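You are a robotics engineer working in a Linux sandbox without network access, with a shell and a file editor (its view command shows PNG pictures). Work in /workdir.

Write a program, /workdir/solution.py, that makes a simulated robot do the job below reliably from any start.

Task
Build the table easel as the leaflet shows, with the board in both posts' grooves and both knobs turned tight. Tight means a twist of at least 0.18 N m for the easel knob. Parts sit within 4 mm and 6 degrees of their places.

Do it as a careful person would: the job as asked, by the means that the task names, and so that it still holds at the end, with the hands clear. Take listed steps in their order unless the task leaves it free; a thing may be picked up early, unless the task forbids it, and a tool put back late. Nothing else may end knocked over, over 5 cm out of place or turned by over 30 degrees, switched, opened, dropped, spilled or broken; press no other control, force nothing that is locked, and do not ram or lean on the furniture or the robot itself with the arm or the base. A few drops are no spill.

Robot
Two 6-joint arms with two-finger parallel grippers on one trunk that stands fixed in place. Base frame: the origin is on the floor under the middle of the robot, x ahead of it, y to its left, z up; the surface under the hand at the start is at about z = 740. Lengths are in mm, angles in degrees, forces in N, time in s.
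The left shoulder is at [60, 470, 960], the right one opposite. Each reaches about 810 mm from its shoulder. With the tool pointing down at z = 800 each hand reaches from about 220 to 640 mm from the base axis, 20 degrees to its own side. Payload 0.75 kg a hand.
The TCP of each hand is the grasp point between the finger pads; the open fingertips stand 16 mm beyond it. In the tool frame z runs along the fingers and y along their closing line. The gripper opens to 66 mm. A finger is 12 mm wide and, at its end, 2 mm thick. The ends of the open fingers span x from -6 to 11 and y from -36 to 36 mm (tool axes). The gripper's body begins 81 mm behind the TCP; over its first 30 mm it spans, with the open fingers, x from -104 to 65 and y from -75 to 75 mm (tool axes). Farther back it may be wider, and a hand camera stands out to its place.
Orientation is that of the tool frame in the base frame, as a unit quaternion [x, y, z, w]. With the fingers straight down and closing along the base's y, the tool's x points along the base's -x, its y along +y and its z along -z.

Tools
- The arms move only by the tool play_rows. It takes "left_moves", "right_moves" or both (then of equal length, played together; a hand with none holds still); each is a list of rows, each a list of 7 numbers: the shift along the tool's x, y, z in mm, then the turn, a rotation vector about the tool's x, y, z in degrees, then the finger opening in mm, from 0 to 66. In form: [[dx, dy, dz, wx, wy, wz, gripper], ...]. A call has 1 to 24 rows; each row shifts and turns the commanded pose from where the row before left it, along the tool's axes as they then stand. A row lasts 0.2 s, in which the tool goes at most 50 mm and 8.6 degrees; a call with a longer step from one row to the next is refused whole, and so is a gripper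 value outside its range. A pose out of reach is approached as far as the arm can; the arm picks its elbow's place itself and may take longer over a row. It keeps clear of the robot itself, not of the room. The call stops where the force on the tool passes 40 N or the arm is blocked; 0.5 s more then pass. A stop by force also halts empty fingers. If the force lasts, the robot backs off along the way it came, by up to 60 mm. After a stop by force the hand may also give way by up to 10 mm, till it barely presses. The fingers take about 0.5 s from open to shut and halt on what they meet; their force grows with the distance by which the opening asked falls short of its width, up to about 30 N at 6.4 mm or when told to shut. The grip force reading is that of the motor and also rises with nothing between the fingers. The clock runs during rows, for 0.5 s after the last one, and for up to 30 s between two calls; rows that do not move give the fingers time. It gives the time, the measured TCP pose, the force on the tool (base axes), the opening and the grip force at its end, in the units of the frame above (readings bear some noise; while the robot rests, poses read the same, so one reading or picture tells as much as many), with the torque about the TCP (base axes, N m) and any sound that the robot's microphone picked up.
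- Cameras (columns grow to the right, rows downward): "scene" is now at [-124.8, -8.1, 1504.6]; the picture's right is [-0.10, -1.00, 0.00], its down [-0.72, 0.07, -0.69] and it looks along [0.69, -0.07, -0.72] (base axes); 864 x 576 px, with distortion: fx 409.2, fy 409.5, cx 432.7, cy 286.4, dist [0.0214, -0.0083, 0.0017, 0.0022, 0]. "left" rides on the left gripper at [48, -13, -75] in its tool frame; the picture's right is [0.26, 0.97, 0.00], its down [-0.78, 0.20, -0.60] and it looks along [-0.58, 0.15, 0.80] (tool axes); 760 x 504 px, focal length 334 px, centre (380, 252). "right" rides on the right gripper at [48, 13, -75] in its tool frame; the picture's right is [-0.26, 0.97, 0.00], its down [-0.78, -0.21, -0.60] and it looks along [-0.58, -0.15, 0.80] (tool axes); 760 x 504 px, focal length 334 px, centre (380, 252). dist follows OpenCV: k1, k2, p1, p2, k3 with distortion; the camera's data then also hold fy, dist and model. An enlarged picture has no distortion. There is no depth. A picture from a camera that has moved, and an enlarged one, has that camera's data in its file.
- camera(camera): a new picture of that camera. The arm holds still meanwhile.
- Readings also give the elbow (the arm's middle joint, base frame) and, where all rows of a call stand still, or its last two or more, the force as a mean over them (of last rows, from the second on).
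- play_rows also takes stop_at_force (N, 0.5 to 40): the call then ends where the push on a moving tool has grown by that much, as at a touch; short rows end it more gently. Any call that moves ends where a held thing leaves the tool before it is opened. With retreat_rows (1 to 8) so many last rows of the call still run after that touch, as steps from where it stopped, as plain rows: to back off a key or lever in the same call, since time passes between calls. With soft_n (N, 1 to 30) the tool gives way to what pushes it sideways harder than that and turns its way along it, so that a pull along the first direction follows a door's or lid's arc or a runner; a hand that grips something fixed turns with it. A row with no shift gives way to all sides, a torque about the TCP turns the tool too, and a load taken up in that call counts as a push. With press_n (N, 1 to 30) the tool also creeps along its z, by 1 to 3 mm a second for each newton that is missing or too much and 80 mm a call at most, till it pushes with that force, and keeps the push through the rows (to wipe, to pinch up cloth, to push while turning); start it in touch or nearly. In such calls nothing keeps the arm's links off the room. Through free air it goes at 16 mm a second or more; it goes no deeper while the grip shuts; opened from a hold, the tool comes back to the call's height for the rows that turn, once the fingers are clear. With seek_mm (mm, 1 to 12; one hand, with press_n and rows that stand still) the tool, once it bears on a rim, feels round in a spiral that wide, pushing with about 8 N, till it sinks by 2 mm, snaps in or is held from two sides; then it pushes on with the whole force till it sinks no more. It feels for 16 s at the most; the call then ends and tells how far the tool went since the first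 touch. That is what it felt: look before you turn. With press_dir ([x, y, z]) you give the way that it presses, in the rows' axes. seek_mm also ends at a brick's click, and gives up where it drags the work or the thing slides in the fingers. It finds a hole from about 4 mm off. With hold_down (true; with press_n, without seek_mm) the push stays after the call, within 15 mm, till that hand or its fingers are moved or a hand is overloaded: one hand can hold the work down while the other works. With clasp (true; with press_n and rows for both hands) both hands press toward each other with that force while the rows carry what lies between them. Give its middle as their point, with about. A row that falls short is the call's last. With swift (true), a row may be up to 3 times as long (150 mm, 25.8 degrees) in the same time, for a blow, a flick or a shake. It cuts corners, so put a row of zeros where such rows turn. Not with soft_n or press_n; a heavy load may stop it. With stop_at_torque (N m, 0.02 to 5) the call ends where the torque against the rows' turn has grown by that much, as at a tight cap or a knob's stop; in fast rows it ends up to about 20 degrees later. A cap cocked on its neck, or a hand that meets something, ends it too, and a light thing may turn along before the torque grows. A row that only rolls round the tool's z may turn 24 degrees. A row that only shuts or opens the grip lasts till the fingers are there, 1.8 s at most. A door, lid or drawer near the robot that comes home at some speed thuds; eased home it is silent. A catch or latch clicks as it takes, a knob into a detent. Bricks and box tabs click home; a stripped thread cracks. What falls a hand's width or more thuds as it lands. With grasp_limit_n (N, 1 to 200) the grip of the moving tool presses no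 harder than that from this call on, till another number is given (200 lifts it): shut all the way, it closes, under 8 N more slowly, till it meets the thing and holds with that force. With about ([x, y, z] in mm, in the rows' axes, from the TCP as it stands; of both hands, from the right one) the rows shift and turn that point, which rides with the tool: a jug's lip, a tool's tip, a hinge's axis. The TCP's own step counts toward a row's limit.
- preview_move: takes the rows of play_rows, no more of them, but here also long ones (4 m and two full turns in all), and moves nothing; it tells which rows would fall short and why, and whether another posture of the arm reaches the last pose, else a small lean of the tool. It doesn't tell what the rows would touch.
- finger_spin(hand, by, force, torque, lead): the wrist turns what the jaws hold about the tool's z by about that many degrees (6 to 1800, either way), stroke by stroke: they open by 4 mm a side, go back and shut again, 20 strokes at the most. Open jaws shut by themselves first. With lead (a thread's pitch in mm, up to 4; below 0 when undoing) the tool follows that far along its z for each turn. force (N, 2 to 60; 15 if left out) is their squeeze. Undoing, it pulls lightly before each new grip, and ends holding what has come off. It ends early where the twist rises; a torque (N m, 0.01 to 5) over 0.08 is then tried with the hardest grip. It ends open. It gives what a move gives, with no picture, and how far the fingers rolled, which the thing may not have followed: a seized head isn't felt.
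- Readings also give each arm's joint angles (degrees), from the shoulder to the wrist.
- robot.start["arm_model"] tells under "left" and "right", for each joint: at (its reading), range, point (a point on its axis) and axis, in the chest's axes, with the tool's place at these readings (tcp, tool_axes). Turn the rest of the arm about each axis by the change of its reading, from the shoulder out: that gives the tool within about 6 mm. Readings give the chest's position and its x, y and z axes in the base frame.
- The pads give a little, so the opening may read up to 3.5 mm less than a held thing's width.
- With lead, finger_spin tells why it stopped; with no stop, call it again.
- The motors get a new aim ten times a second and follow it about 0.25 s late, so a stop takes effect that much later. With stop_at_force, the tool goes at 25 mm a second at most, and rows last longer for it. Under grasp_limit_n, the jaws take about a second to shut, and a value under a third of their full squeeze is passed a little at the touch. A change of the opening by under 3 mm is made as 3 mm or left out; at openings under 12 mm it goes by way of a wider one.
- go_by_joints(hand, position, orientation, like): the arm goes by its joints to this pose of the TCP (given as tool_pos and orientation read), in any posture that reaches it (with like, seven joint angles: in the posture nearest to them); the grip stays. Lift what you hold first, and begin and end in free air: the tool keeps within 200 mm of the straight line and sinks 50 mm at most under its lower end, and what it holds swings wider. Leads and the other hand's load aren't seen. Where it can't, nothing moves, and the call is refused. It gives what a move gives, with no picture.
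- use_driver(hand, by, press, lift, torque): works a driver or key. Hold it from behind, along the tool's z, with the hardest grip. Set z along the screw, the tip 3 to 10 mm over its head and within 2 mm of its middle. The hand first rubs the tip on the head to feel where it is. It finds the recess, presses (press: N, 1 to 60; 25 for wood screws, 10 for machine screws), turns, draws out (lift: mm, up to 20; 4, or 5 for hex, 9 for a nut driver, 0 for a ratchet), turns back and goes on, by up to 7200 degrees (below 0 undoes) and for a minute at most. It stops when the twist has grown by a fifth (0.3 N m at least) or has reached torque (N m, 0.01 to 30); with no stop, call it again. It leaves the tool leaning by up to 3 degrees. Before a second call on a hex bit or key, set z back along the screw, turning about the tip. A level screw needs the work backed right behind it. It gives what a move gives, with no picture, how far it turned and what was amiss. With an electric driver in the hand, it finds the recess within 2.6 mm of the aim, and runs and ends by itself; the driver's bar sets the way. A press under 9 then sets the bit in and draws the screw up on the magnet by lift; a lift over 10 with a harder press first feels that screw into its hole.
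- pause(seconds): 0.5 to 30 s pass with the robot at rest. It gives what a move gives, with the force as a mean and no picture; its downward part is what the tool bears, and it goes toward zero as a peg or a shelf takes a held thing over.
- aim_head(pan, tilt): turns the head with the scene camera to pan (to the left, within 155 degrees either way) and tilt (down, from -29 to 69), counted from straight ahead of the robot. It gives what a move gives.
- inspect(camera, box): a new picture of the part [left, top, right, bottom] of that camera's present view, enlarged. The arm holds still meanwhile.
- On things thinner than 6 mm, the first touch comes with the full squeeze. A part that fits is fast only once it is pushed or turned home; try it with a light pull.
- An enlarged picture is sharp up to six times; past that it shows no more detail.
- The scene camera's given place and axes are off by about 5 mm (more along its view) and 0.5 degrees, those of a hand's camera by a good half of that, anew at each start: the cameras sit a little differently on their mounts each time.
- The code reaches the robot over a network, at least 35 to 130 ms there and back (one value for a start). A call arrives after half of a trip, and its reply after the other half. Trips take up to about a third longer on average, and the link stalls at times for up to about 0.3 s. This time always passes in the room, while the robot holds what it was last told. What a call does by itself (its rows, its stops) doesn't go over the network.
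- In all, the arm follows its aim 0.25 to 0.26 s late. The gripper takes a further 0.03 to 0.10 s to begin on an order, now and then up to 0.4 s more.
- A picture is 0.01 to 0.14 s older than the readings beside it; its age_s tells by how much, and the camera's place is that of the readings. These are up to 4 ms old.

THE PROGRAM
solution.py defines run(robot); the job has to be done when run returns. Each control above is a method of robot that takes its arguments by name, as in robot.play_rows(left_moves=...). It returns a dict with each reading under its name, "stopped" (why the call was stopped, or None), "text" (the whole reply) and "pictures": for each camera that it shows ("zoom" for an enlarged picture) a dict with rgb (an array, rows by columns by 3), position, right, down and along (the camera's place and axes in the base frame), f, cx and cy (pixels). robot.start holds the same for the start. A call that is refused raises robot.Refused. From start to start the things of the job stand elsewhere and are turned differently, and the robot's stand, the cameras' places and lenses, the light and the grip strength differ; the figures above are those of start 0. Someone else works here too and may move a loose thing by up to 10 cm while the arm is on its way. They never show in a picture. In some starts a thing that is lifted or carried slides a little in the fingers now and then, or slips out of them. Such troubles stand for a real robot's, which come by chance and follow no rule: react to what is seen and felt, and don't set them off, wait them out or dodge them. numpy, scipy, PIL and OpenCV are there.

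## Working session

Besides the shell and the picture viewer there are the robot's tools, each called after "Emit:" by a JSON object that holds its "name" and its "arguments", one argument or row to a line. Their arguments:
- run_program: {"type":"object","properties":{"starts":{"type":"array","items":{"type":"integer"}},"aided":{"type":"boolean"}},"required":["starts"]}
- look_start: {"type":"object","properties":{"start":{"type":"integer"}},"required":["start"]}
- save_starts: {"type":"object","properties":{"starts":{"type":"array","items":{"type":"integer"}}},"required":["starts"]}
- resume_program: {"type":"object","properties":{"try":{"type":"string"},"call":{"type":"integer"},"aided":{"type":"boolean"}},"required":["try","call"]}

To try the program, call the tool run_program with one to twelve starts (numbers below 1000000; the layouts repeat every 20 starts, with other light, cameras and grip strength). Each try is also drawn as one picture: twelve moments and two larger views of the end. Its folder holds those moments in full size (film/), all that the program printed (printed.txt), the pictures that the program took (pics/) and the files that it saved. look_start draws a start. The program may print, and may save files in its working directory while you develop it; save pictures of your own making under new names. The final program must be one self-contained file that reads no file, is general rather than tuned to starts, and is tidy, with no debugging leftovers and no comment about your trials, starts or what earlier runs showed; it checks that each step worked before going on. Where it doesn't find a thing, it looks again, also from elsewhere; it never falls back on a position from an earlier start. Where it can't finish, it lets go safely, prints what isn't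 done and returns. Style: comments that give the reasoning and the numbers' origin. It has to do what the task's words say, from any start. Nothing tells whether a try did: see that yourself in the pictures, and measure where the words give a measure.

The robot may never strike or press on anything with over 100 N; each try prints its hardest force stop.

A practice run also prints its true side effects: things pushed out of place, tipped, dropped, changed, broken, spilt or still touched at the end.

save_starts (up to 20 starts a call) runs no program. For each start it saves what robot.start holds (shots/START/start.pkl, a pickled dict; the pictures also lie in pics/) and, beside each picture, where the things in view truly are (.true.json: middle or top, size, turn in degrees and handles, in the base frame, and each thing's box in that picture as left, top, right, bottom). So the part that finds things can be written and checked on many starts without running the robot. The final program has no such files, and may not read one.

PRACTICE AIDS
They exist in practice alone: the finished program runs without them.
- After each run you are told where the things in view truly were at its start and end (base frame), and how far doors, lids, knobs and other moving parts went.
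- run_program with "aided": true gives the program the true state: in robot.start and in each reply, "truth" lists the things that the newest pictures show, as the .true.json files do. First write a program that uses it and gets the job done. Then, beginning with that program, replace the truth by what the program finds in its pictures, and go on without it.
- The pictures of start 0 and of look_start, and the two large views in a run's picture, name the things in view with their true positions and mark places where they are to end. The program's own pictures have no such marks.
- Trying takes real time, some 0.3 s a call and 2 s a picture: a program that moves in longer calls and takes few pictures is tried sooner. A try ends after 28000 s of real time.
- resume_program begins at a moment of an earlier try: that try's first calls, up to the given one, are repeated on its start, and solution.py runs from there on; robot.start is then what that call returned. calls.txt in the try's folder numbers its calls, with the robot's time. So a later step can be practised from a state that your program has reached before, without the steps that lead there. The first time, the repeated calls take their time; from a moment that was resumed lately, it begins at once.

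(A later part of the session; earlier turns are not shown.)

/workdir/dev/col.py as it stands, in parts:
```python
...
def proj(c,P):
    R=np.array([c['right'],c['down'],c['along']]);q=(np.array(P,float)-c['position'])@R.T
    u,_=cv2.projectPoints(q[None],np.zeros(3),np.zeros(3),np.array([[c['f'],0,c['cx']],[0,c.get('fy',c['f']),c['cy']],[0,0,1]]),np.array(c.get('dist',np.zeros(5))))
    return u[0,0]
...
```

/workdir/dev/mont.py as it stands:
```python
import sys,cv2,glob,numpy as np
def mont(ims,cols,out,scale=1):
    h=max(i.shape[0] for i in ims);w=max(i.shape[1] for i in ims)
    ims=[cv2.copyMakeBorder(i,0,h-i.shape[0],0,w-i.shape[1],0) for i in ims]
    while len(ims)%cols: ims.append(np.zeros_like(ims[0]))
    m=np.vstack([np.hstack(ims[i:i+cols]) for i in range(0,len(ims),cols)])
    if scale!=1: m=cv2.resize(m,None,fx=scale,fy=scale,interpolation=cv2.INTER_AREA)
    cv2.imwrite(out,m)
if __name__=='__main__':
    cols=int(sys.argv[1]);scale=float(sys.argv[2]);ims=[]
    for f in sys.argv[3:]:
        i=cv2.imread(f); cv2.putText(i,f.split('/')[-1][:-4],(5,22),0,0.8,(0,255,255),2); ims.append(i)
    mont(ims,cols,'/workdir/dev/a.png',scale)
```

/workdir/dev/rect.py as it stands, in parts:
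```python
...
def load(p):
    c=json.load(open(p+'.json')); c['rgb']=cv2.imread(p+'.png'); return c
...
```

```bash
cd /workdir; cat > src/10_geometry.py <<'EOF'
import itertools

import cv2
import numpy as np
from scipy.optimize import least_squares
from scipy.spatial import ConvexHull
from scipy.spatial.transform import Rotation

# ---------------------------------------------------------------------------
# Geometry. Poses are 4 x 4 matrices, lengths mm, angles degrees.
# ---------------------------------------------------------------------------

X, Y, Z = np.eye(3)


def unit(v):
    v = np.asarray(v, float)
    return v / (np.linalg.norm(v, axis=-1, keepdims=True) + 1e-12)


def pose(rotation=None, position=(0, 0, 0)):
    t = np.eye(4)
    if rotation is not None:
        t[:3, :3] = rotation
    t[:3, 3] = position
    return t


def shift(x=0.0, y=0.0, z=0.0):
    return pose(None, (x, y, z))


def turn(axis, angle, about=(0, 0, 0)):
    """The motion that turns by `angle` round `axis` through the point `about`."""
    r = cv2.Rodrigues(unit(axis) * np.radians(angle))[0]
    return pose(r, np.asarray(about, float) - r @ about)


def frame(z, x, position=(0, 0, 0)):
    """The pose with this z axis whose x axis lies nearest to `x`."""
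    z = unit(z)
    x = unit(np.asarray(x, float) - z * np.dot(x, z))
    return pose(np.c_[x, np.cross(z, x), z], position)


def inverse(t):
    return pose(t[:3, :3].T, -t[:3, :3].T @ t[:3, 3])


def apply(t, points):
    return np.asarray(points, float) @ t[:3, :3].T + t[:3, 3]


def rotvec(t):
    return np.degrees(Rotation.from_matrix(t[:3, :3]).as_rotvec())


def twist(step, about=(0, 0, 0)):
    """The motion that turns by the rotation vector step[3:] round `about`, then shifts by step[:3]."""
    return shift(*step[:3]) @ turn(step[3:], np.linalg.norm(step[3:]), about)


def difference(a, b, point=(0, 0, 0)):
    """Shift of a body's `point` and turn, in the axes of the frame both poses are given in, from b to a."""
    return np.r_[apply(a, point) - apply(b, point), rotvec(a @ inverse(b))]


def gap(a, b, point=(0, 0, 0)):
    """Distance and angle between two poses."""
    d = difference(a, b, point)
    return np.linalg.norm(d[:3]), np.linalg.norm(d[3:])


def blend(a, b, share, point=(0, 0, 0)):
    """The pose on the way from a to b along which the body's `point` goes straight."""
    return twist(difference(b, a, point) * share, apply(a, point)) @ a


def heading(v):
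    return np.degrees(np.arctan2(v[1], v[0]))


def angle_between(a, b):
    return np.degrees(np.arccos(np.clip(unit(a) @ unit(b), -1, 1)))


def wrap(angle, period=360):
    return (angle + period / 2) % period - period / 2


def ramp(v, zero, one):
    return np.clip((v - zero) / (one - zero), 0, 1)

EOF
cat > src/20_shapes.py <<'EOF'

# ---------------------------------------------------------------------------
# Shapes. Outer sizes are the kit's; holes, grooves and chamfers were measured in
# enlarged pictures of the parts and of the gripper.
# ---------------------------------------------------------------------------

TABLE = 740.0                 # the surface under the hands
TRAY_FLOOR = TABLE + 4
BASE_TOP = TABLE + 30
POST_X, FORK_X, CUP_X = 100.0, 92.0, 82.0    # the base's holes, either side of its middle
FORK_Y, CUP_Y = 54.0, -53.0
SOCKET_DEPTH, SLOT_DEPTH, RECESS_DEPTH = 22.0, 22.0, 20.0
POST_LENGTH, STUD_LENGTH = 178.0, 24.0
NOTCH_FLOOR = 50.0            # above the fork's foot
BOARD_WIDTH, BOARD_HEIGHT = 189.0, 156.0
RAIL_THICKNESS = 12.0
KNOB_HEIGHT = 21.0
FINGER_TIP = 16.0             # beyond the TCP


def rectangle(width, depth, radius=0.0, middle=(0, 0)):
    points = []
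    for k, corner in enumerate(((1, 1), (-1, 1), (-1, -1), (1, -1))):
        for a in np.radians(90 * k + (np.linspace(0, 90, 5) if radius else np.zeros(1))):
            points.append(np.multiply(corner, (width / 2 - radius, depth / 2 - radius))
                          + radius * np.array([np.cos(a), np.sin(a)]))
    return np.array(points) + middle


def circle(radius, middle=(0, 0), count=36):
    a = np.arange(count) * 2 * np.pi / count
    return np.c_[np.cos(a), np.sin(a)] * np.reshape(radius, (-1, 1)) + middle


def extrude(outline, low, high):
    return np.array([(x, y, z) for z in (low, high) for x, y in outline], float)


def cuboid(xs, ys, zs):
    return np.array(list(itertools.product(xs, ys, zs)), float)


class Solid:
    """A convex piece of a body: it hides what lies behind it and is in the way of the hands."""

    def __init__(self, points):
        hull = ConvexHull(points)
        self.corners = np.asarray(points, float)[hull.vertices]
        self.planes = np.unique(np.round(hull.equations, 3), axis=0)
        self.middle = (self.corners.min(0) + self.corners.max(0)) / 2
        self.radius = np.linalg.norm(self.corners - self.middle, axis=1).max()

    def distance(self, points):
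        """Distance to the farthest face plane: exact in front of a face, too small near a corner."""
        return (points @ self.planes[:, :3].T + self.planes[:, 3]).max(-1)

    def hides(self, points, eye):
        start = points @ self.planes[:, :3].T + self.planes[:, 3] + 0.25
        rate = unit(eye - points) @ self.planes[:, :3].T
        reach = -start / np.where(np.abs(rate) < 1e-9, 1e-9, rate)
        enter = np.where(rate < 0, reach, 0).max(1)
        leave = np.where(rate >= 0, reach, np.inf).min(1)
        return np.minimum(leave, np.linalg.norm(eye - points, axis=1)) > np.maximum(enter, 0) + 0.1


class Shape:
    """Points along a body's edges, each with the two faces that meet there, and its solids."""
    SPACING = 2.0

    def __init__(self, colour):
        self.colour = colour
        self.solids = []
        self.samples = []

    def edge(self, a, b, normals, chamfer=0.0, rim=False, colour=None):
        """`rim`: the edge of a hole, with the body's own colour on both sides."""
        length = np.linalg.norm(b - a)
        count = max(1, round(length / self.SPACING))
        n1, n2 = unit(normals)
        inward1, inward2 = unit(n1 * (n1 @ n2) - n2), unit(n2 * (n1 @ n2) - n1)
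        for share in (np.arange(count) + 0.5) / count:
            self.samples.append((a + (b - a) * share, unit(b - a), n1, n2, inward1, inward2, chamfer,
                                 rim, n1 @ n2 < 0.6, length / count, colour or self.colour))

    def outline(self, outline, z, up, chamfer=0.0, rim=False, place=np.eye(4), colour=None):
        for a, b in zip(outline, np.roll(outline, -1, 0)):
            out = unit([b[1] - a[1], a[0] - b[0], 0]) * (-1 if rim else 1)
            self.edge(apply(place, [*a, z]), apply(place, [*b, z]), np.array([up * Z, out]) @ place[:3, :3].T,
                      chamfer, rim, colour)

    def prism(self, outline, low, high, chamfers=(0, 0, 0), place=np.eye(4), pieces=None, ends=(1, 1), colour=None):
        """An anticlockwise outline drawn out along z; chamfers at its foot, sides and top."""
        for wanted, z, up, chamfer in zip(ends, (low, high), (-1, 1), chamfers[::2]):
            if wanted:
                self.outline(outline, z, up, chamfer, place=place, colour=colour)
        for before, point, after in zip(np.roll(outline, 1, 0), outline, np.roll(outline, -1, 0)):
            u, v = point - before, after - point
            if u[0] * v[1] - u[1] * v[0] > 1e-6:
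                normals = np.array([[u[1], -u[0], 0], [v[1], -v[0], 0]]) @ place[:3, :3].T
                self.edge(apply(place, [*point, low + chamfers[0]]), apply(place, [*point, high - chamfers[2]]),
                          normals, chamfers[1], colour=colour)
        self.solids += [Solid(apply(place, extrude(piece, low, high))) for piece in pieces or [outline]]
        return self

    def finish(self):
        if self.samples:
            (self.points, self.tangents, self.normal1, self.normal2, self.inward1, self.inward2, self.chamfers,
             self.rims, self.sharp, self.lengths, self.colours) = map(np.array, zip(*self.samples))
        self.corners = np.vstack([s.corners for s in self.solids])
        self.middle = (self.corners.min(0) + self.corners.max(0)) / 2
        self.radius = np.linalg.norm(self.corners - self.middle, axis=1).max()
        return self


UPRIGHT = turn(X, 90)         # stands an outline drawn in x and y up in x and z


def base_shape():
    """Origin in the middle of the top; x along it, y toward the forks."""
    s = Shape("wood").prism(rectangle(250, 172, 10), -30, 0, (1, 0, 1))
    for side in (-1, 1):
        for hole in (rectangle(22.6, 22.6, 0, (side * POST_X, 0)), rectangle(12.6, 34.6, 0, (side * FORK_X, FORK_Y)),
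                     circle(22.5, (side * CUP_X, CUP_Y))):
            s.outline(hole, 0, 1, 0.6, rim=True)
    return s.finish()


def fork_shape():
    """Origin under the foot; x across the prongs, z toward them."""
    half = np.array([(17, 0), (17, 63), (13, 68), (8, 68), (5.7, 62), (5.7, 52.5), (3, NOTCH_FLOOR)])
    prong = np.array([(5.7, 50), (17, 50), (17, 63), (13, 68), (8, 68), (5.7, 62)])
    pieces = [rectangle(34, 50, 0, (0, 25)), prong, prong * (-1, 1)]
    return Shape("blue").prism(np.r_[half, half[::-1] * (-1, 1)], -6, 6, (0.8, 0.8, 0.8), UPRIGHT, pieces).finish()


def post_shape():
    """Origin under the foot; z toward the stud, the groove on the +x face."""
    s = Shape("wood")
    cheek = rectangle(6, 8.5, 0, (8, 6.75))
    s.prism(rectangle(22, 22), 0, POST_LENGTH, (1.2, 0.6, 0.4), pieces=[rectangle(16, 22, 0, (-3, 0)), cheek, cheek * (1, -1)])
    for side in (-1, 1):
        s.edge(np.array([11, 2.5 * side, 1.5]), np.array([11, 2.5 * side, POST_LENGTH]), [X, -side * Y], rim=True)
    s.prism(circle(2.8, count=16), POST_LENGTH, POST_LENGTH + STUD_LENGTH, (0, 0, 0.8), ends=(0, 1), colour="any")
    return s.finish()


def board_shape():
    """Origin in the middle; x along the long edges, y through it."""
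    return Shape("green").prism(rectangle(BOARD_WIDTH, BOARD_HEIGHT, 3), -2, 2, (0.6, 0, 0.6), UPRIGHT).finish()


def rail_shape():
    """Origin in the middle; x along it, z along its holes."""
    s = Shape("wood").prism(rectangle(232, 24, 6), -6, 6, (0.8, 0, 0.8))
    for side, up in itertools.product((-1, 1), (-1, 1)):
        s.outline(circle(3.6, (side * POST_X, 0), 16), 6 * up, up, 0.6, rim=True)
    return s.finish()


def roll_shape():
    """Origin in the middle; z along the axle."""
    s = Shape("white").prism(circle(21), -82, 82, (0.5, 0, 0.5))
    s.prism(circle(5, count=20), 82, 106, (0, 0, 0.8), ends=(0, 1), colour="wood")
    s.prism(circle(5, count=20), -106, -82, (0.8, 0, 0), ends=(1, 0), colour="wood")
    return s.finish()


def cup_shape():
    """Origin under the bottom; z toward the mouth."""
    s = Shape("yellow").prism(circle(22), 0, 54, (1.2, 0, 0.4))
    s.outline(circle(20.2), 54, 1, 0.2, rim=True)
    return s.finish()


def knob_shape():
    """Origin under the hub; z toward the head, a lobe on x."""
    s = Shape("red").prism(circle(15.4 + 1.1 * np.cos(np.arange(48) * np.pi / 4), count=48), 7, KNOB_HEIGHT, (0.5, 0, 1.2))
    return s.prism(circle(10, count=24), 0, 7, (0.5, 0, 0), ends=(1, 0)).finish()


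def block_shape(*pieces):
    """A body that is only in the way and isn't looked for."""
    s = Shape(None)
    s.solids = [Solid(p) for p in pieces]
    return s.finish()


SHAPES = dict(base=base_shape(), fork=fork_shape(), post=post_shape(), board=board_shape(), rail=rail_shape(),
              roll=roll_shape(), cup=cup_shape(), knob=knob_shape())


class Body:
    """A shape at a pose, given in its parent's frame (the room's if it has none)."""

    def __init__(self, name, shape=None, local=None, parent=None):
        self.name, self.shape, self.parent = name, shape, parent
        self.local = np.eye(4) if local is None else local

    @property
    def pose(self):
        return self.local if self.parent is None else self.parent.pose @ self.local

    @pose.setter
    def pose(self, value):
        self.local = value if self.parent is None else inverse(self.parent.pose) @ value

    def attach(self, parent):
        where = self.pose
        self.parent = parent
        self.pose = where

    def lineage(self):
        return [self] + (self.parent.lineage() if self.parent else [])

EOF
cat > src/30_vision.py <<'EOF'

# ---------------------------------------------------------------------------
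# Vision: the shapes' edges are fitted to the edges in one or more pictures.
# ---------------------------------------------------------------------------

def likeness(colour, rgb):
    """How much pixels look like a material, 0 to 1. Ratios of the channels are used, since they
    outlast shade and exposure; the bounds lie midway between the kit's colours."""
    log = np.log(rgb + 8.0)
    r, b, level = log[..., 0] - log[..., 1], log[..., 2] - log[..., 1], rgb.max(-1)
    if colour == "wood":
        return ramp(r - b, 0.16, 0.3) * ramp(r, 0.0, 0.07) * ramp(r, 0.6, 0.45) * ramp(b, -0.95, -0.75) * ramp(b, -0.05, -0.12)
    if colour == "blue":
        return ramp(b, 0.22, 0.36) * ramp(r, 0.15, 0.05) * ramp(b + r, -0.02, 0.08)
    if colour == "green":
        return ramp(r, -0.1, -0.2) * ramp(b, -0.03, -0.12)
    if colour == "yellow":
        return ramp(b, -0.6, -0.8) * ramp(r, 0.7, 0.5) * ramp(r + 0.42 * b, 0.0, -0.1)
    if colour == "red":
        return ramp(r, 0.25, 0.4) * ramp(r + 1.2 * b, 0.05, 0.2)
    if colour == "white":
        return ramp(np.abs(r - b), 0.2, 0.1) * ramp(np.abs(r + b), 0.3, 0.2) * ramp(level, 50, 75)
    if colour == "tray":
        return ramp(b - r, 0.08, 0.15) * ramp(b, 0.36, 0.25) * ramp(b, -0.06, 0.0) * ramp(level, 45, 70)
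    if colour == "black":
        return ramp(level, 85, 60) * ramp(np.abs(r - b), 0.45, 0.3) * ramp(np.abs(r + b), 0.45, 0.3)
    return np.ones(r.shape)


class View:
    """A picture, and the body that carries the camera at `offset`."""

    def __init__(self, picture, carrier, offset=np.eye(4), balance=(1, 1, 1)):
        self.carrier, self.offset = carrier, offset
        self.rgb = cv2.GaussianBlur(np.asarray(picture["rgb"], np.float32), (0, 0), 0.7) * np.float32(balance)
        self.size = np.array(self.rgb.shape[1::-1])
        self.focal = np.array([picture["f"], picture.get("fy", picture["f"])], float)
        self.centre = np.array([picture["cx"], picture["cy"]], float) - 0.5    # pixels count from their corners
        self.dist = np.r_[np.ravel(picture.get("dist", [])), np.zeros(5)][:5]

    @property
    def pose(self):
        return self.carrier.pose @ self.offset

    def project(self, points):
        """Pixels and depths of points in the room."""
        q = apply(inverse(self.pose), points)
        depth = q[..., 2]
        x, y = (np.clip(q[..., k] / np.maximum(depth, 1.0), -1.8, 1.8) for k in (0, 1))
        k1, k2, p1, p2, k3 = self.dist
        rr = x * x + y * y
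        radial = 1 + rr * (k1 + rr * (k2 + rr * k3))
        bent = np.stack([x * radial + 2 * p1 * x * y + p2 * (rr + 2 * x * x),
                         y * radial + p1 * (rr + 2 * y * y) + 2 * p2 * x * y], -1)
        return bent * self.focal + self.centre, depth

    def shows(self, points, margin=3):
        pixels, depth = self.project(points)
        return (depth > 15) & np.all((pixels > margin) & (pixels < self.size - 1 - margin), -1)

    def on_plane(self, pixels, height):
        """Where the rays through these pixels meet a level plane."""
        flat = cv2.undistortPoints(((np.reshape(pixels, (-1, 1, 2)) - self.centre) / self.focal), np.eye(3), self.dist)
        rays = np.c_[flat[:, 0], np.ones(len(flat))] @ self.pose[:3, :3].T
        eye = self.pose[:3, 3]
        return eye + rays * ((height - eye[2]) / np.minimum(rays[:, 2], -1e-3))[:, None]

    def sample(self, pixels):
        flat = np.asarray(pixels, np.float32).reshape(len(pixels), -1, 2)
        return cv2.remap(self.rgb, flat, None, cv2.INTER_LINEAR, borderMode=cv2.BORDER_REPLICATE).reshape(*pixels.shape[:-1], 3)


def stated_pose(picture):
    axes = np.array([picture["right"], picture["down"], picture["along"]], float).T
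    return pose(Rotation.from_matrix(axes).as_matrix(), picture["position"])


def hidden(points, eye, bodies):
    """Which points of the room are covered by one of the bodies."""
    covered = np.zeros(len(points), bool)
    rays = unit(points - eye)
    for body in bodies:
        back = inverse(body.pose)
        local_eye, local_points, local_rays = apply(back, eye), apply(back, points), rays @ back[:3, :3].T
        for solid in body.shape.solids:
            to_middle = solid.middle - local_eye
            near = ~covered & (to_middle @ to_middle - (local_rays @ to_middle) ** 2 < solid.radius ** 2)
            if near.any() and solid.distance(local_eye) > 0:
                covered[near] = solid.hides(local_points[near], local_eye)
    return covered


class Trace:
    """The edges of one body that one view should show, and the edges found near them."""
    KEPT = 4      # rival edges kept for each point

    def __init__(self, view, body, others):
        self.view, self.body = view, body
        s, where = body.shape, body.pose
        eye = view.pose[:3, 3]
        sight = unit(apply(inverse(where), eye) - s.points)
        facing1, facing2 = (sight * s.normal1).sum(1), (sight * s.normal2).sum(1)
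        contour = (facing1 > 0) != (facing2 > 0)
        crease = (facing1 > 0.15) & (facing2 > 0.15) & s.sharp
        # A face seen almost edge-on merges with the contour beside it, so it gives no crease.
        use = np.flatnonzero((contour | crease) & (np.abs((sight * s.tangents).sum(1)) < 0.95))
        across = unit(np.cross(sight[use], s.tangents[use]))
        across *= np.where((across * (s.normal1 + s.normal2)[use]).sum(1) < 0, -1, 1)[:, None]
        # Of a chamfer's two edges the contour is the outer one; a crease is taken midway between them.
        first = ((s.inward1 - s.inward2)[use] * across).sum(1) > 0
        share = np.where(contour[use], first, 0.5)[:, None]
        points = s.points[use] + s.chamfers[use, None] * (share * s.inward1[use] + (1 - share) * s.inward2[use])
        seen = view.shows(apply(where, points), 5)
        seen[seen] = ~hidden(apply(where, (s.points[use] + 0.3 * across)[seen]), eye, others)
        use, self.points, across = use[seen], points[seen], across[seen]
        self.contour, self.rim, self.colours = contour[use], s.rims[use], s.colours[use]
        self.pixels, depth = view.project(apply(where, self.points))
        self.scale = view.focal[0] / depth
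        along = view.project(apply(where, self.points + 0.5 * s.tangents[use]))[0] - self.pixels
        outward = view.project(apply(where, self.points + 0.5 * across))[0] - self.pixels
        self.along = unit(along)
        self.normal = self.along[:, ::-1] * (1, -1)
        self.normal *= np.where((self.normal * outward).sum(1) < 0, -1, 1)[:, None]
        self.lengths = s.lengths[use] * np.minimum(1, 2 * np.linalg.norm(along, axis=1) / self.scale)

    def __len__(self):
        return len(self.points)

    def search(self, reach):
        """Keeps the strongest edges within `reach` pixels that have the body's colour on the inside."""
        steps = np.arange(-int(reach) - 4, int(reach) + 5)
        line = self.pixels[:, None] + self.normal[:, None] * steps[:, None]
        strip = sum(self.view.sample(line + self.along[:, None] * k) for k in (-2, 0, 2)) / 3
        slope = np.linalg.norm(strip[:, 2:] - strip[:, :-2], axis=-1)
        inner, outer = strip[:, 1:-7], strip[:, 7:-1]
        inside, outside = np.zeros(inner.shape[:2]), np.zeros(inner.shape[:2])
        for colour in set(self.colours):
            rows = self.colours == colour
            inside[rows], outside[rows] = likeness(colour, inner[rows]), likeness(colour, outer[rows])
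        before, here, after = slope[:, 2:-4], slope[:, 3:-3], slope[:, 4:-2]
        contrast = np.linalg.norm(outer - inner, axis=-1) / (np.linalg.norm(outer + inner, axis=-1) / 2 + 40)
        own_beyond = (self.rim | ~self.contour)[:, None]
        strength = inside * np.where(own_beyond, 0.7 * outside, 1 - 0.55 * outside) * ramp(contrast, 0.035, 0.2)
        if self.body.shape.colour != "black":
            strength *= 1 - 0.6 * likeness("black", outer) * ~own_beyond    # may be a finger's edge instead
        strength *= (here >= before) & (here > after) & (here > 2.5) * (here > 0.15 * np.linalg.norm(outer - inner, axis=-1))
        best = np.argsort(-strength, axis=1)[:, :self.KEPT]
        fine = np.clip((before - after) / (2 * np.minimum(before - 2 * here + after, -1e-3)), -0.5, 0.5)
        self.offsets = np.take_along_axis(steps[4:-4] + fine, best, 1)
        self.strengths = np.take_along_axis(strength, best, 1)

    def misses(self):
        """Pixels from each predicted edge to its rivals, at the bodies' present poses."""
        now = self.view.project(apply(self.body.pose, self.points))[0]
        return self.offsets - ((now - self.pixels) * self.normal).sum(1)[:, None]

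    def jacobian(self, freedoms):
        """Pixels that each edge point moves outward for each mm or degree of each freedom."""
        points = apply(self.body.pose, self.points)
        camera = self.view.pose
        q = apply(inverse(camera), points)
        pull = np.c_[self.normal, -(self.normal * q[:, :2]).sum(1) / q[:, 2]] * (self.view.focal[0] / q[:, 2:])
        pull = pull @ camera[:3, :3].T
        columns = []
        for freedom in freedoms:
            sign = (freedom.body in self.body.lineage()) - (freedom.body in self.view.carrier.lineage())
            axes = freedom.body.parent.pose[:3, :3] if freedom.body.parent else np.eye(3)
            lever = points - apply(freedom.body.pose, freedom.pivot)
            columns += [sign * pull @ axes, sign * np.radians(np.cross(lever, pull) @ axes)]
        return np.hstack(columns)

    def noise(self):
        """Pixels by which a true edge may miss: 0.5 px of the picture and 0.2 mm of the shape."""
        return np.hypot(0.5, 0.2 * self.scale)


class Freedom:
    """How far a body may lie from its present pose: standard deviations of the shift of its `pivot`
    and of its turn, along its parent's axes."""

    def __init__(self, body, shifts, turns, pivot=(0, 0, 0)):
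        self.body, self.pivot, self.start = body, np.asarray(pivot, float), body.local
        self.sigma = np.maximum(np.r_[np.broadcast_to(shifts, 3), np.broadcast_to(turns, 3)], 1e-3)

    def moved(self):
        return difference(self.body.local, self.start, self.pivot)

    def step(self, step):
        self.body.local = twist(step, apply(self.body.local, self.pivot)) @ self.body.local


class Fit:
    """Moves the free bodies till the subjects' edges lie on those in the views.

    Each edge point is drawn to all its rivals by their strength and nearness; the nearness that
    counts shrinks from the freedoms' whole spread to the picture's noise, so wrong edges drop out."""
    CORRELATED = 10.0     # mm of an edge whose errors go together and count as one measurement

    def __init__(self, views, subjects, freedoms, others=(), spreads=(1, 0.5, 0.25, 0.1, 0)):
        self.freedoms = freedoms
        sigma = np.concatenate([f.sigma for f in freedoms])
        others = list(dict.fromkeys([*subjects, *others]))
        self.covariance = np.diag(sigma ** 2)
        for spread in spreads:
            self.traces = [t for t in (Trace(v, b, others) for v in views for b in subjects) if len(t) > 3]
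            widths = []
            for t in self.traces:
                loose = np.linalg.norm(t.jacobian(freedoms) * sigma, axis=1) * spread
                widths.append(np.hypot(loose, 1.3 * t.noise()))
                t.search(np.clip(2.5 * widths[-1].max(), 4, 90))
            for shrink in (1, 0.8, 0.65, 0.5):
                normal = np.diag(sigma ** -2.0)
                pull = -normal @ np.concatenate([f.moved() for f in freedoms])
                for t, width in zip(self.traces, widths):
                    width = np.maximum(width * shrink, 1.3 * t.noise())
                    misses = t.misses()
                    belief = t.strengths * np.exp(-0.5 * (misses / width[:, None]) ** 2)
                    total = belief.sum(1)
                    weight = total / (total + 0.15) * t.lengths / self.CORRELATED / np.maximum(t.noise(), 0.4 * width) ** 2
                    jacobian = t.jacobian(freedoms)
                    normal += jacobian.T @ (jacobian * weight[:, None])
                    pull += jacobian.T @ (weight * (belief * misses).sum(1) / (total + 1e-9))
                self.covariance = np.linalg.inv(normal)
                for f, step in zip(freedoms, (self.covariance @ pull).reshape(-1, 6)):
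                    f.step(step)

    def support(self, body, view=None):
        """The share of a body's expected edges that the pictures bear out, and their length in mm."""
        found = expected = 0.0
        for t in self.traces:
            if t.body is body and view in (None, t.view):
                hit = ((np.abs(t.misses()) < 2.2 * t.noise()[:, None]) & (t.strengths > 0.1)).any(1)
                found, expected = found + t.lengths[hit].sum(), expected + t.lengths.sum()
        return found / max(expected, 1e-6), found

    def doubt(self, body):
        """Standard deviations left in a free body's six freedoms."""
        k = 6 * [f.body for f in self.freedoms].index(body)
        return np.sqrt(np.diag(self.covariance)[k:k + 6])

EOF
cat > dev/lib.py <<'EOF'
import glob, json, pickle, sys, os
import numpy as np, cv2
np.set_printoptions(precision=2,suppress=True,linewidth=200)
for _f in sorted(glob.glob('/workdir/src/[0-9]*.py')): exec(compile(open(_f).read(),_f,'exec'))
sys.path.insert(0,'/workdir/dev')
from mont import mont
def loadpic(p):
    c=json.load(open(p+'.json')); c['rgb']=cv2.imread(p+'.png')[:,:,::-1]; return c
exec(open('/workdir/dev/draw.py').read())
def truth_bodies(i,things=None):
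    T=things or json.load(open(f'/workdir/shots/{i}/pics/000_scene.true.json'))['things']; out=[]
    ry=[t['yaw'] for t in T if t['name']=='paper roll'][0]
    for t in T:
        n=t['name'].split()[-1]
        if n not in SHAPES: continue
        yaw=t['yaw']; R={'fork':turn(X,-90),'board':turn(X,-90),'roll':turn(Y,90),'post':turn(Y,90)@turn(Z,180)}.get(n,np.eye(4))
        if n=='post': yaw=ry
        out.append(Body(n,SHAPES[n],shift(*t['centre'])@turn(Z,yaw)@R@shift(*-SHAPES[n].middle)))
    return out
EOF
cat > dev/draw.py <<'EOF'
def draw(fit,view,k=1):
    im=np.clip(view.rgb[:,:,::-1],0,255).astype('u1').copy()
    if k!=1: im=cv2.resize(im,None,fx=k,fy=k,interpolation=cv2.INTER_CUBIC)
    for t in fit.traces:
        if t.view is not view: continue
        px=(view.project(apply(t.body.pose,t.points))[0]+0.5)*k-0.5
        hit=((np.abs(t.misses())<2.2*t.noise()[:,None])&(t.strengths>0.1)).any(1)
        for p,h in zip(px,hit): cv2.circle(im,(int(p[0]*16),int(p[1]*16)),16,(0,255,0) if h else (255,0,255),-1,cv2.LINE_AA,4)
    return im
EOF
cat > dev/t1.py <<'EOF'
exec(open('/workdir/dev/lib.py').read())
import time
B=truth_bodies(0); head=Body('head')
V=[View(p,head,stated_pose(p)) for p in (loadpic(f'runs/003_start0/pics/{k:03d}_zoom') for k in (8,9,10))]
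t=time.time()
f=Fit(V,B,[Freedom(head,5,0.5,V[0].pose[:3,3])]+[Freedom(b,(1,1,0),(0,0,1) ,b.shape.middle) for b in B])
print(time.time()-t,f.freedoms[0].moved(),f.doubt(head))
for b,fr in zip(B,f.freedoms[1:]): print(b.name,np.round(f.support(b),2),fr.moved())
mont([draw(f,v) for v in V],2,'dev/a.png')
EOF
python3 dev/t1.py
```

```text
0.6330373287200928 [ 6.65 -6.8   3.32  0.46  0.08 -0.06] [0.52 0.93 0.5  0.04 0.04 0.06]
base [   0.94 1603.21] [-0.28 -0.84  0.    0.   -0.   -0.42]
fork [  0.96 313.23] [-0.26 -0.    0.    0.   -0.    0.47]
post [  0.76 666.53] [-0.25 -0.08  0.   -0.   -0.   -0.21]
cup [  0.59 210.74] [ 0.41  0.49 -0.    0.    0.    0.15]
fork [  0.95 314.02] [ 0.2   0.01 -0.    0.    0.    0.07]
post [  0.93 823.97] [-0.1   0.18  0.    0.   -0.   -0.18]
cup [  0.58 202.79] [ 0.21  0.21 -0.    0.    0.   -0.04]
board [  0.68 639.79] [ 0.11  1.03 -0.   -0.    0.    0.11]
rail [  0.97 674.01] [-1.25  0.65 -0.   -0.    0.   -0.18]
roll [  0.74 386.81] [ 0.7   0.8  -0.   -0.   -0.   -0.14]
knob [  0.72 112.16] [ 0.4  -1.42  0.    0.    0.   -0.32]
knob [ 0.61 97.07] [-0.17 -0.78  0.    0.    0.    0.21]
```

View /workdir/dev/a.png

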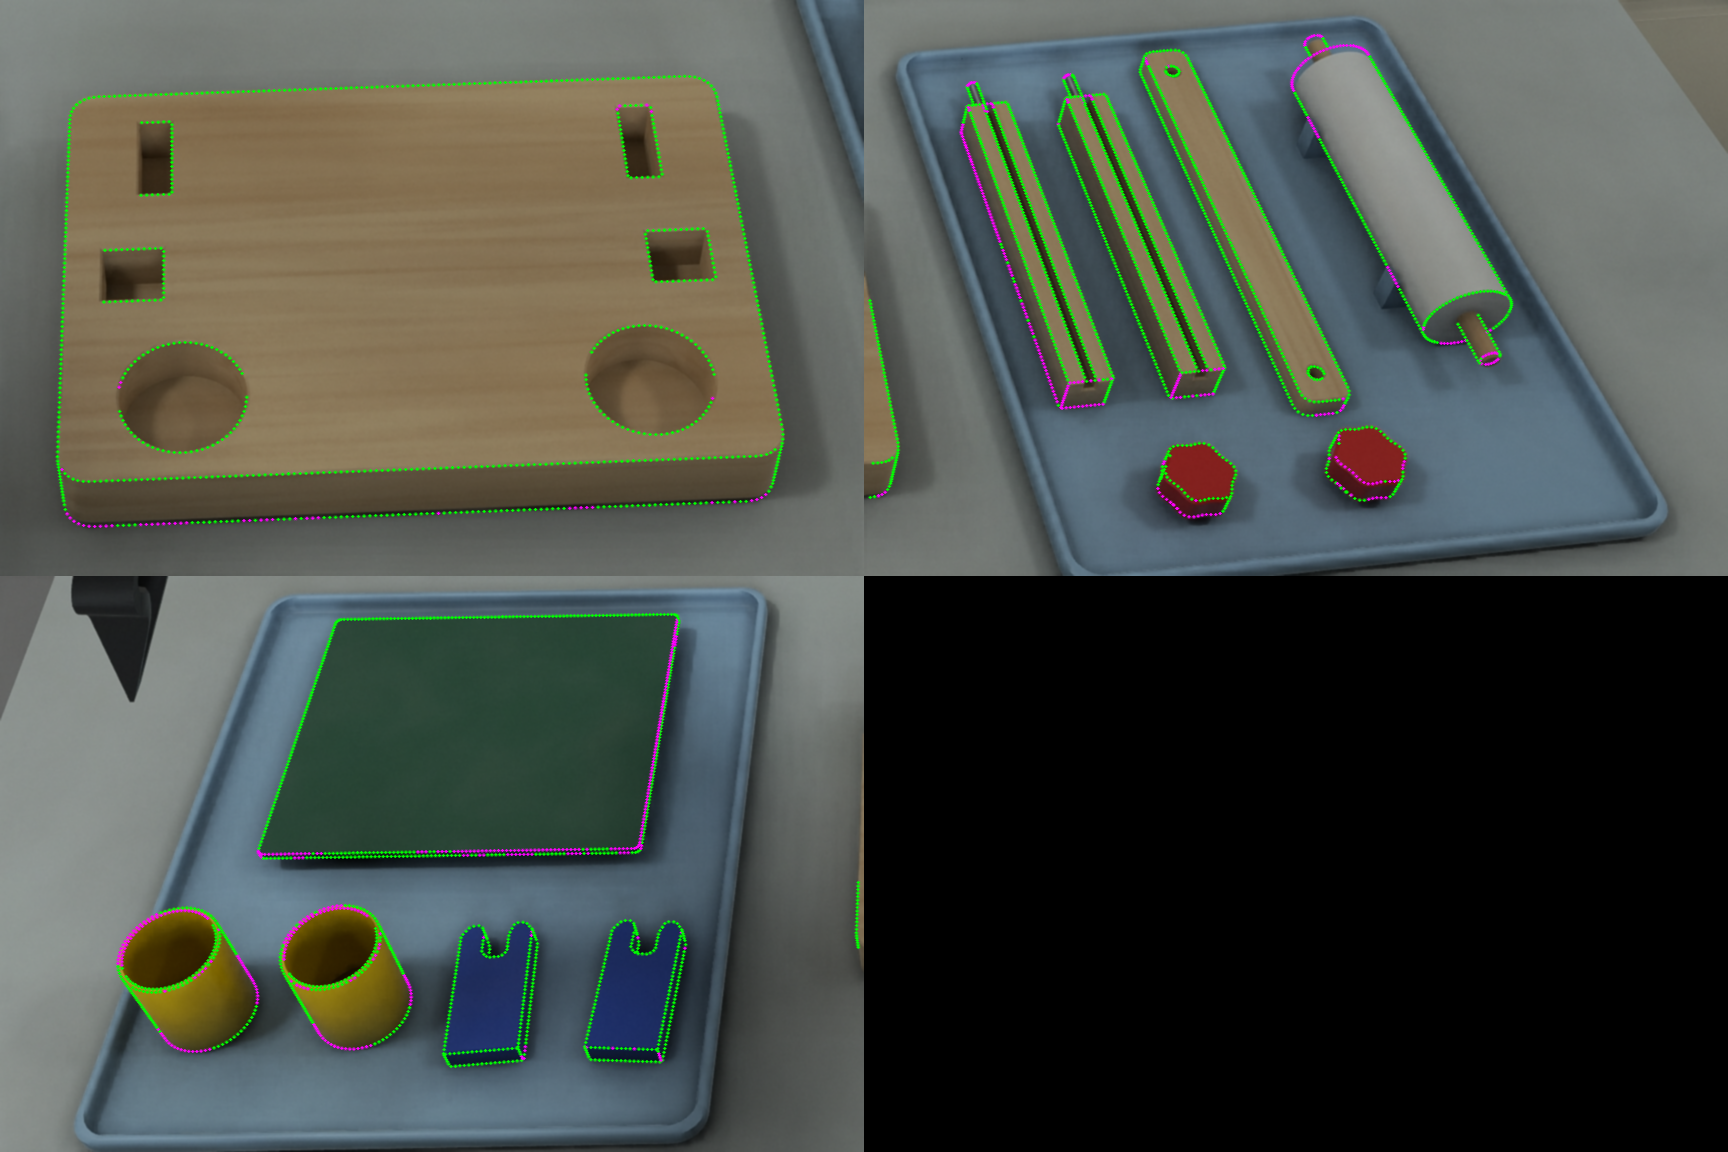

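```bash
cd /workdir; cat > src/40_kinematics.py <<'EOF'

# ---------------------------------------------------------------------------
# The arms' kinematics. Link lengths and ranges are those of robot.start["arm_model"].
# Joints: waist, shoulder, elbow, forearm roll, wrist pitch, wrist roll. The left arm's
# readings mirror the right one's; here both are counted as the right arm's.
# ---------------------------------------------------------------------------

SIDE = dict(left=1, right=-1)
UPPER_ARM = np.array([59.55, 0, 300])
FOREARM, WRIST_TO_TCP = 300.0, 199.8
JOINT_LOW = np.array([-175, -104, 2, -175, -105, -175])
JOINT_HIGH = np.array([175, 70, 178, 175, 126, 175])
JOINT_AXES = np.array([Z, Y, Y, X, Y, X])
FLANGE = frame(X, -Z, (WRIST_TO_TCP, 0, 0))


def shoulder(side):
    return np.array([60.0, 470.0 * side, 960.0])


def links(side, q):
    """The frames just after each joint, and the tool's."""
    steps = (shift(*shoulder(side)), np.eye(4), shift(*UPPER_ARM) @ turn(Y, -90), np.eye(4), shift(FOREARM), np.eye(4))
    frames, t = [], np.eye(4)
    for step, axis, angle in zip(steps, JOINT_AXES, q):
        t = t @ step @ turn(axis, angle)
        frames.append(t)
    return frames + [t @ FLANGE]


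def forward(side, q):
    return links(side, q)[-1]


def postures(side, tool, margin=0.0):
    """The joint angles, elbow up, that give this pose and keep `margin` degrees from the stops."""
    wrist = apply(tool, [0, 0, -WRIST_TO_TCP]) - shoulder(side)
    out, span, upper = np.hypot(*wrist[:2]), np.linalg.norm(wrist), np.linalg.norm(UPPER_ARM)
    if not 60 < span < upper + FOREARM - 1e-3:
        return []
    rise = np.degrees(np.arctan2(wrist[2], out) + np.arccos((upper ** 2 + span ** 2 - FOREARM ** 2) / (2 * upper * span)))
    bend = np.degrees(np.arccos((span ** 2 - upper ** 2 - FOREARM ** 2) / (2 * upper * FOREARM)))
    crank = np.degrees(np.arctan2(UPPER_ARM[0], UPPER_ARM[2]))
    arm = [heading(wrist), 90 - rise - crank, bend + crank]
    r = (turn(Z, arm[0]) @ turn(Y, arm[1] + arm[2] - 90))[:3, :3].T @ tool[:3, :3] @ FLANGE[:3, :3].T
    found = []
    for s in (1, -1):
        q = np.r_[arm, np.degrees([np.arctan2(s * r[1, 0], -s * r[2, 0]), s * np.arccos(np.clip(r[0, 0], -1, 1)),
                                   np.arctan2(s * r[0, 1], s * r[0, 2])])]
        if np.all((q > JOINT_LOW + margin) & (q < JOINT_HIGH - margin)):
            found.append(q)
    return found


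def nearest_posture(side, tool, near, margin=0.0):
    return min(postures(side, tool, margin), key=lambda q: np.abs(q - near).sum(), default=None)

EOF
cat > dev/logger.py <<'EOF'

# ---- development only: record every call ----
import pickle as _pk, sys as _sys, time as _tm
class _Rec:
    def __init__(s,robot):
        s._r=robot; s.Refused=robot.Refused; s.start=robot.start; s._f=open('log.pkl','wb'); s.n=0; s._put('start',{},robot.start)
    def _put(s,n,k,r):
        if isinstance(r,dict): r={**r,'pictures':{c:{a:b for a,b in p.items() if a!='rgb'} for c,p in r.get('pictures',{}).items()}}
        _pk.dump((n,k,r),s._f); s._f.flush()
    def __getattr__(s,n):
        def call(**k):
            s.n+=1
            try: r=getattr(s._r,n)(**k)
            except s.Refused as e:
                s._put(n,k,str(e)); raise
            s._put(n,k,r); return r
        return call
_run=run
_out=None
def run(robot):
    global _out,_rec,note
    if hasattr(robot,'replay'):
        return _run(robot)
    _rec=_Rec(robot); _out=open('notes.txt','w'); t0=_tm.time()
    def note(*a): print('[%d]'%_rec.n,*a,file=_out,flush=True)
    try: _run(_rec)
    finally: print('wall %.0f s'%(_tm.time()-t0))
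EOF
cat > dev/build.sh <<'EOF'
#!/bin/bash
# build.sh [experiment file]
cd /workdir
{ cat src/[0-9]*.py; echo "np.set_printoptions(precision=2,suppress=True,linewidth=200)"; [ -n "$1" ] && cat $1; cat dev/logger.py; } > solution.py
python3 -c "import runpy; runpy.run_path('solution.py')"
EOF
chmod +x dev/build.sh
cat >> dev/lib.py <<'EOF'
def rundir(n=None):
    return sorted(glob.glob('/workdir/runs/*'))[-1] if n is None else glob.glob('/workdir/runs/%03d_*'%int(n))[0]
def readlog(d):
    f=open(glob.glob(d+'/**/log.pkl',recursive=True)[0],'rb'); L=[]
    while True:
        try: L.append(pickle.load(f))
        except EOFError: return L
def callpic(d,k): return loadpic(glob.glob(d+'/pics/%03d_*.png'%k)[0][:-4])
EOF
cat > dev/e1.py <<'EOF'
def run(robot):
    rng=np.random.default_rng(1)
    def go(h,T,q):
        s=-SIDE[h]; like=[q[0]*s,q[1],0,q[2],q[3]*s,q[4],q[5]*s]
        return robot.go_by_joints(hand=h,position=T[:3,3].tolist(),orientation=Rotation.from_matrix(T[:3,:3]).as_quat().tolist(),like=[float(v) for v in like])
    def park(h):
        T=frame(-Z,-X,(250,520*SIDE[h],1050)); go(h,T,postures(SIDE[h],T)[0])
    base=[t for t in robot.start['truth'] if t['name']=='easel base'][0]['centre']
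    park('left');park('right'); robot.aim_head(pan=0,tilt=52)
    p=robot.camera(camera='scene')['pictures']['scene']; v=View(p,Body('h'),stated_pose(p))
    for dy in(0,330,-320):
        u=v.project(np.array(base)+[0,dy,0])[0]; w=75*p['f']/400*(1.25 if dy else 1)
        robot.inspect(camera='scene',box=[int(u[0]-w),int(u[1]-w/1.5),int(u[0]+w),int(u[1]+w/1.5)])
    for h in('left','right'):
        n=0; side=SIDE[h]
        while n<36:
            P=np.array([rng.uniform(300,520),base[1]+side*rng.uniform(-100,350),rng.uniform(880,1020)])
            T=shift(*P)@turn(Z,rng.uniform(-180,180))@turn(Y,rng.uniform(0,60))@turn(Z,rng.uniform(-180,180))@frame(-Z,-X)
            Q=postures(side,T,8)
            if not Q or Q[0][2]<25 or abs(Q[0][3])>110 or Q[0][4]<15 or Q[0][4]>118: continue
            al=T[:3,:3]@[-0.58,0.15*side,0.8]
            if al[2]>-0.6: continue
            c=apply(T,[48,0,-75]); hit=c+al*(750-c[2])/al[2]
            if abs(hit[0]-base[0])>100 or not -60<(hit[1]-base[1])*side<330: continue
            if apply(T,[-114,0,-120])[0]>620: continue
            try: go(h,T,Q[0])
            except robot.Refused as e: note(e); continue
            robot.camera(camera=h); n+=1
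        park(h)
EOF
dev/build.sh dev/e1.py
```

```text
(no output)
```

Emit:
{"name": "run_program", "arguments": {
  "starts": [0,2,9],
  "aided": true
}}

```text
start 0: the program ran to its end; ended at 185 s after 153 calls; force stops 0; side effects: none; picture: runs/007_start0/film.png
truly, at the start (base frame, mm): easel base middle [418.0, -96.0, 755.0], turned -93.0 degrees; roll fork middle [348.0, 205.0, 750.0], turned -91.0 degrees; grooved post middle [462.0, -314.0, 755.0], turned -51.0 degrees; water cup middle [355.0, 338.0, 771.0], turned -95.0 degrees; roll fork middle [342.0, 137.0, 750.0], turned -98.0 degrees; grooved post middle [462.0, -368.0, 755.0], turned -51.0 degrees; water cup middle [349.0, 266.0, 771.0], turned -95.0 degrees; easel board middle [501.0, 225.0, 758.0], turned -95.0 degrees; easel rail middle [462.0, -426.0, 750.0], turned 1.0 degrees; paper roll middle [458.0, -504.0, 767.0], turned 1.0 degrees; easel knob middle [309.0, -349.0, 754.0], turned 91.0 degrees; easel knob middle [310.0, -429.0, 754.0], turned 91.0 degrees; easel tray middle [441.0, 230.0, 748.0], turned -95.0 degrees; easel tray middle [432.0, -418.0, 752.0], turned -89.0 degrees; leaflet middle [758.0, -142.0, 873.0], turned -85.0 degrees
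truly, at the end (base frame, mm): easel base middle [418.0, -96.0, 755.0], turned -93.0 degrees; roll fork middle [348.0, 205.0, 750.0], turned -91.0 degrees; grooved post middle [462.0, -314.0, 755.0], turned -51.0 degrees; water cup middle [355.0, 338.0, 771.0], turned -95.0 degrees; roll fork middle [342.0, 137.0, 750.0], turned -98.0 degrees; grooved post middle [462.0, -368.0, 755.0], turned -51.0 degrees; water cup middle [349.0, 266.0, 771.0], turned -95.0 degrees; easel board middle [501.0, 225.0, 758.0], turned -95.0 degrees; easel rail middle [462.0, -426.0, 750.0], turned 1.0 degrees; paper roll middle [458.0, -504.0, 767.0], turned 1.0 degrees; easel knob middle [309.0, -349.0, 754.0], turned 91.0 degrees; easel knob middle [310.0, -429.0, 754.0], turned 91.0 degrees; easel tray middle [432.0, -418.0, 752.0], turned -89.0 degrees

start 2: the program ran to its end; ended at 175 s after 153 calls; force stops 0; side effects: none; picture: runs/007_start2/film.png
truly, at the start (base frame, mm): easel base middle [425.0, -73.0, 755.0], turned -86.0 degrees; roll fork middle [367.0, 220.0, 750.0], turned -86.0 degrees; grooved post middle [471.0, -256.0, 755.0], turned -59.0 degrees; water cup middle [364.0, 353.0, 771.0], turned -90.0 degrees; roll fork middle [366.0, 152.0, 750.0], turned -93.0 degrees; grooved post middle [471.0, -310.0, 755.0], turned -59.0 degrees; water cup middle [363.0, 281.0, 771.0], turned -90.0 degrees; easel board middle [518.0, 251.0, 758.0], turned -90.0 degrees; easel rail middle [470.0, -368.0, 750.0], turned 0.0 degrees; paper roll middle [465.0, -446.0, 767.0], turned 0.0 degrees; easel knob middle [318.0, -290.0, 754.0], turned 90.0 degrees; easel knob middle [306.0, -447.0, 754.0], turned 152.0 degrees; easel tray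 middle [440.0, -360.0, 752.0], turned -90.0 degrees; easel tray middle [458.0, 252.0, 748.0], turned -90.0 degrees; leaflet middle [771.0, -68.0, 873.0], turned -99.0 degrees
truly, at the end (base frame, mm): easel base middle [425.0, -73.0, 755.0], turned -86.0 degrees; roll fork middle [367.0, 220.0, 750.0], turned -86.0 degrees; grooved post middle [471.0, -256.0, 755.0], turned -59.0 degrees; water cup middle [364.0, 353.0, 771.0], turned -90.0 degrees; roll fork middle [366.0, 152.0, 750.0], turned -93.0 degrees; grooved post middle [471.0, -310.0, 755.0], turned -59.0 degrees; water cup middle [363.0, 281.0, 771.0], turned -90.0 degrees; easel board middle [518.0, 251.0, 758.0], turned -90.0 degrees; easel rail middle [470.0, -368.0, 750.0], turned 0.0 degrees; paper roll middle [465.0, -446.0, 767.0], turned 0.0 degrees; easel knob middle [318.0, -290.0, 754.0], turned 90.0 degrees; easel knob middle [306.0, -447.0, 754.0], turned 152.0 degrees; easel tray middle [440.0, -360.0, 752.0], turned -90.0 degrees

start 9: the program ran to its end; ended at 174 s after 153 calls; force stops 0; side effects: none; picture: runs/007_start9/film.png
truly, at the start (base frame, mm): easel base middle [476.0, -2.0, 755.0], turned -93.0 degrees; roll fork middle [404.0, 288.0, 750.0], turned -77.0 degrees; grooved post middle [521.0, -206.0, 755.0], turned -60.0 degrees; water cup middle [378.0, 419.0, 771.0], turned -81.0 degrees; roll fork middle [415.0, 221.0, 750.0], turned -84.0 degrees; grooved post middle [521.0, -260.0, 755.0], turned -60.0 degrees; water cup middle [390.0, 348.0, 771.0], turned -81.0 degrees; easel board middle [547.0, 345.0, 758.0], turned -81.0 degrees; easel rail middle [520.0, -318.0, 750.0], turned 0.0 degrees; paper roll middle [515.0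, -396.0, 767.0], turned 0.0 degrees; easel knob middle [368.0, -240.0, 754.0], turned 90.0 degrees; easel knob middle [368.0, -424.0, 754.0], turned -92.0 degrees; easel tray middle [488.0, 335.0, 748.0], turned -81.0 degrees; easel tray middle [490.0, -310.0, 752.0], turned -90.0 degrees
truly, at the end (base frame, mm): easel base middle [476.0, -2.0, 755.0], turned -93.0 degrees; roll fork middle [404.0, 288.0, 750.0], turned -77.0 degrees; grooved post middle [521.0, -206.0, 755.0], turned -60.0 degrees; water cup middle [378.0, 419.0, 771.0], turned -81.0 degrees; roll fork middle [415.0, 221.0, 750.0], turned -84.0 degrees; grooved post middle [521.0, -260.0, 755.0], turned -60.0 degrees; water cup middle [390.0, 348.0, 771.0], turned -81.0 degrees; easel board middle [547.0, 345.0, 758.0], turned -81.0 degrees; easel rail middle [520.0, -318.0, 750.0], turned 0.0 degrees; paper roll middle [515.0, -396.0, 767.0], turned 0.0 degrees; easel knob middle [368.0, -240.0, 754.0], turned 90.0 degrees; easel knob middle [368.0, -424.0, 754.0], turned -92.0 degrees; easel tray middle [488.0, 335.0, 748.0], turned -81.0 degrees; easel tray middle [490.0, -310.0, 752.0], turned -90.0 degrees
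```

```bash
cd /workdir; ls runs/007_start0; cat runs/007_start*/printed.txt; cat > dev/t2.py <<'EOF'
exec(open('/workdir/dev/lib.py').read())
def tool(r,h): return pose(Rotation.from_quat(r[h+'_orientation']).as_matrix(),r[h+'_tool_pos'])
def jq(r,h):
    q=np.array(r[h+'_joint angles'])[[0,1,3,4,5,6]]; s=-SIDE[h]; return q*[s,1,1,s,1,s]
out={}
for st in (0,2,9):
    d=f'runs/007_start{st}'; L=readlog(d); B=truth_bodies(st); head=Body('head')
    V=[View(p,head,stated_pose(p)) for p in (callpic(d,k) for k,l in enumerate(L) if l[0]=='inspect')]
    S=[b for b in B if b.name not in('knob',)]
    f=Fit(V,S,[Freedom(head,5,0.5,V[0].pose[:3,3])]+[Freedom(b,(1,1,0),(0,0,1) ,b.shape.middle) for b in S])
    print(st,f.freedoms[0].moved())
    D=[];ims=[]
    for k,l in enumerate(L):
        if l[0]=='camera' and l[1]['camera']!='scene':
            h=l[1]['camera']; p=callpic(d,k); r=L[k-1][2]; cam=Body('cam',None,stated_pose(p)); v=View(p,cam)
            best=None
            for tr in range(6):
                cam.local=stated_pose(p)
                if tr: cam.local=twist(np.r_[0,0,0,np.random.randn(3)*2.5],cam.local[:3,3])@cam.local
                f=Fit([v],S,[Freedom(cam,6,3)],spreads=(1,0.7,0.5,0.35,0.25,0.15,0.1,0.05,0))
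                sup=sum(f.support(b)[1] for b in S); tot=sum(t.lengths.sum() for t in f.traces)
                if best is None or sup/tot>best[0]: best=(sup/tot,cam.local,f.doubt(cam),draw(f,v))
                if sup/tot>0.6: break
            D.append(dict(h=h,k=k,q=jq(r,h),tool=tool(r,h),stated=stated_pose(p),true=best[1],sup=best[0],doubt=best[2],cmd=L[k-1][1],force=r[h+'_wrist_force']))
            ims.append(best[3])
    out[st]=D
    print(np.array([x['sup'] for x in D]))
    print('fk err',np.abs([difference(forward(SIDE[x['h']],x['q']),x['tool']) for x in D]).max(0))
    if st==0: mont(ims[::8],3,'dev/a.png',0.7)
pickle.dump(out,open('dev/cal.pkl','wb'))
for x in out[0][::6]: print(x['h'],x['q'],difference(x['true'],x['stated']),x['doubt'][[0,3]])
EOF
python3 dev/t2.py
```

```text
calls.txt
film
film.png
pics
printed.txt
solution.pyTraceback (most recent call last):
  File "/workdir/dev/t2.py", line 7, in <module>
    d=f'runs/007_start{st}'; L=readlog(d); B=truth_bodies(st); head=Body('head')
                               ~~~~~~~^^^
  File "<string>", line 23, in readlog
IndexError: list index out of range
```

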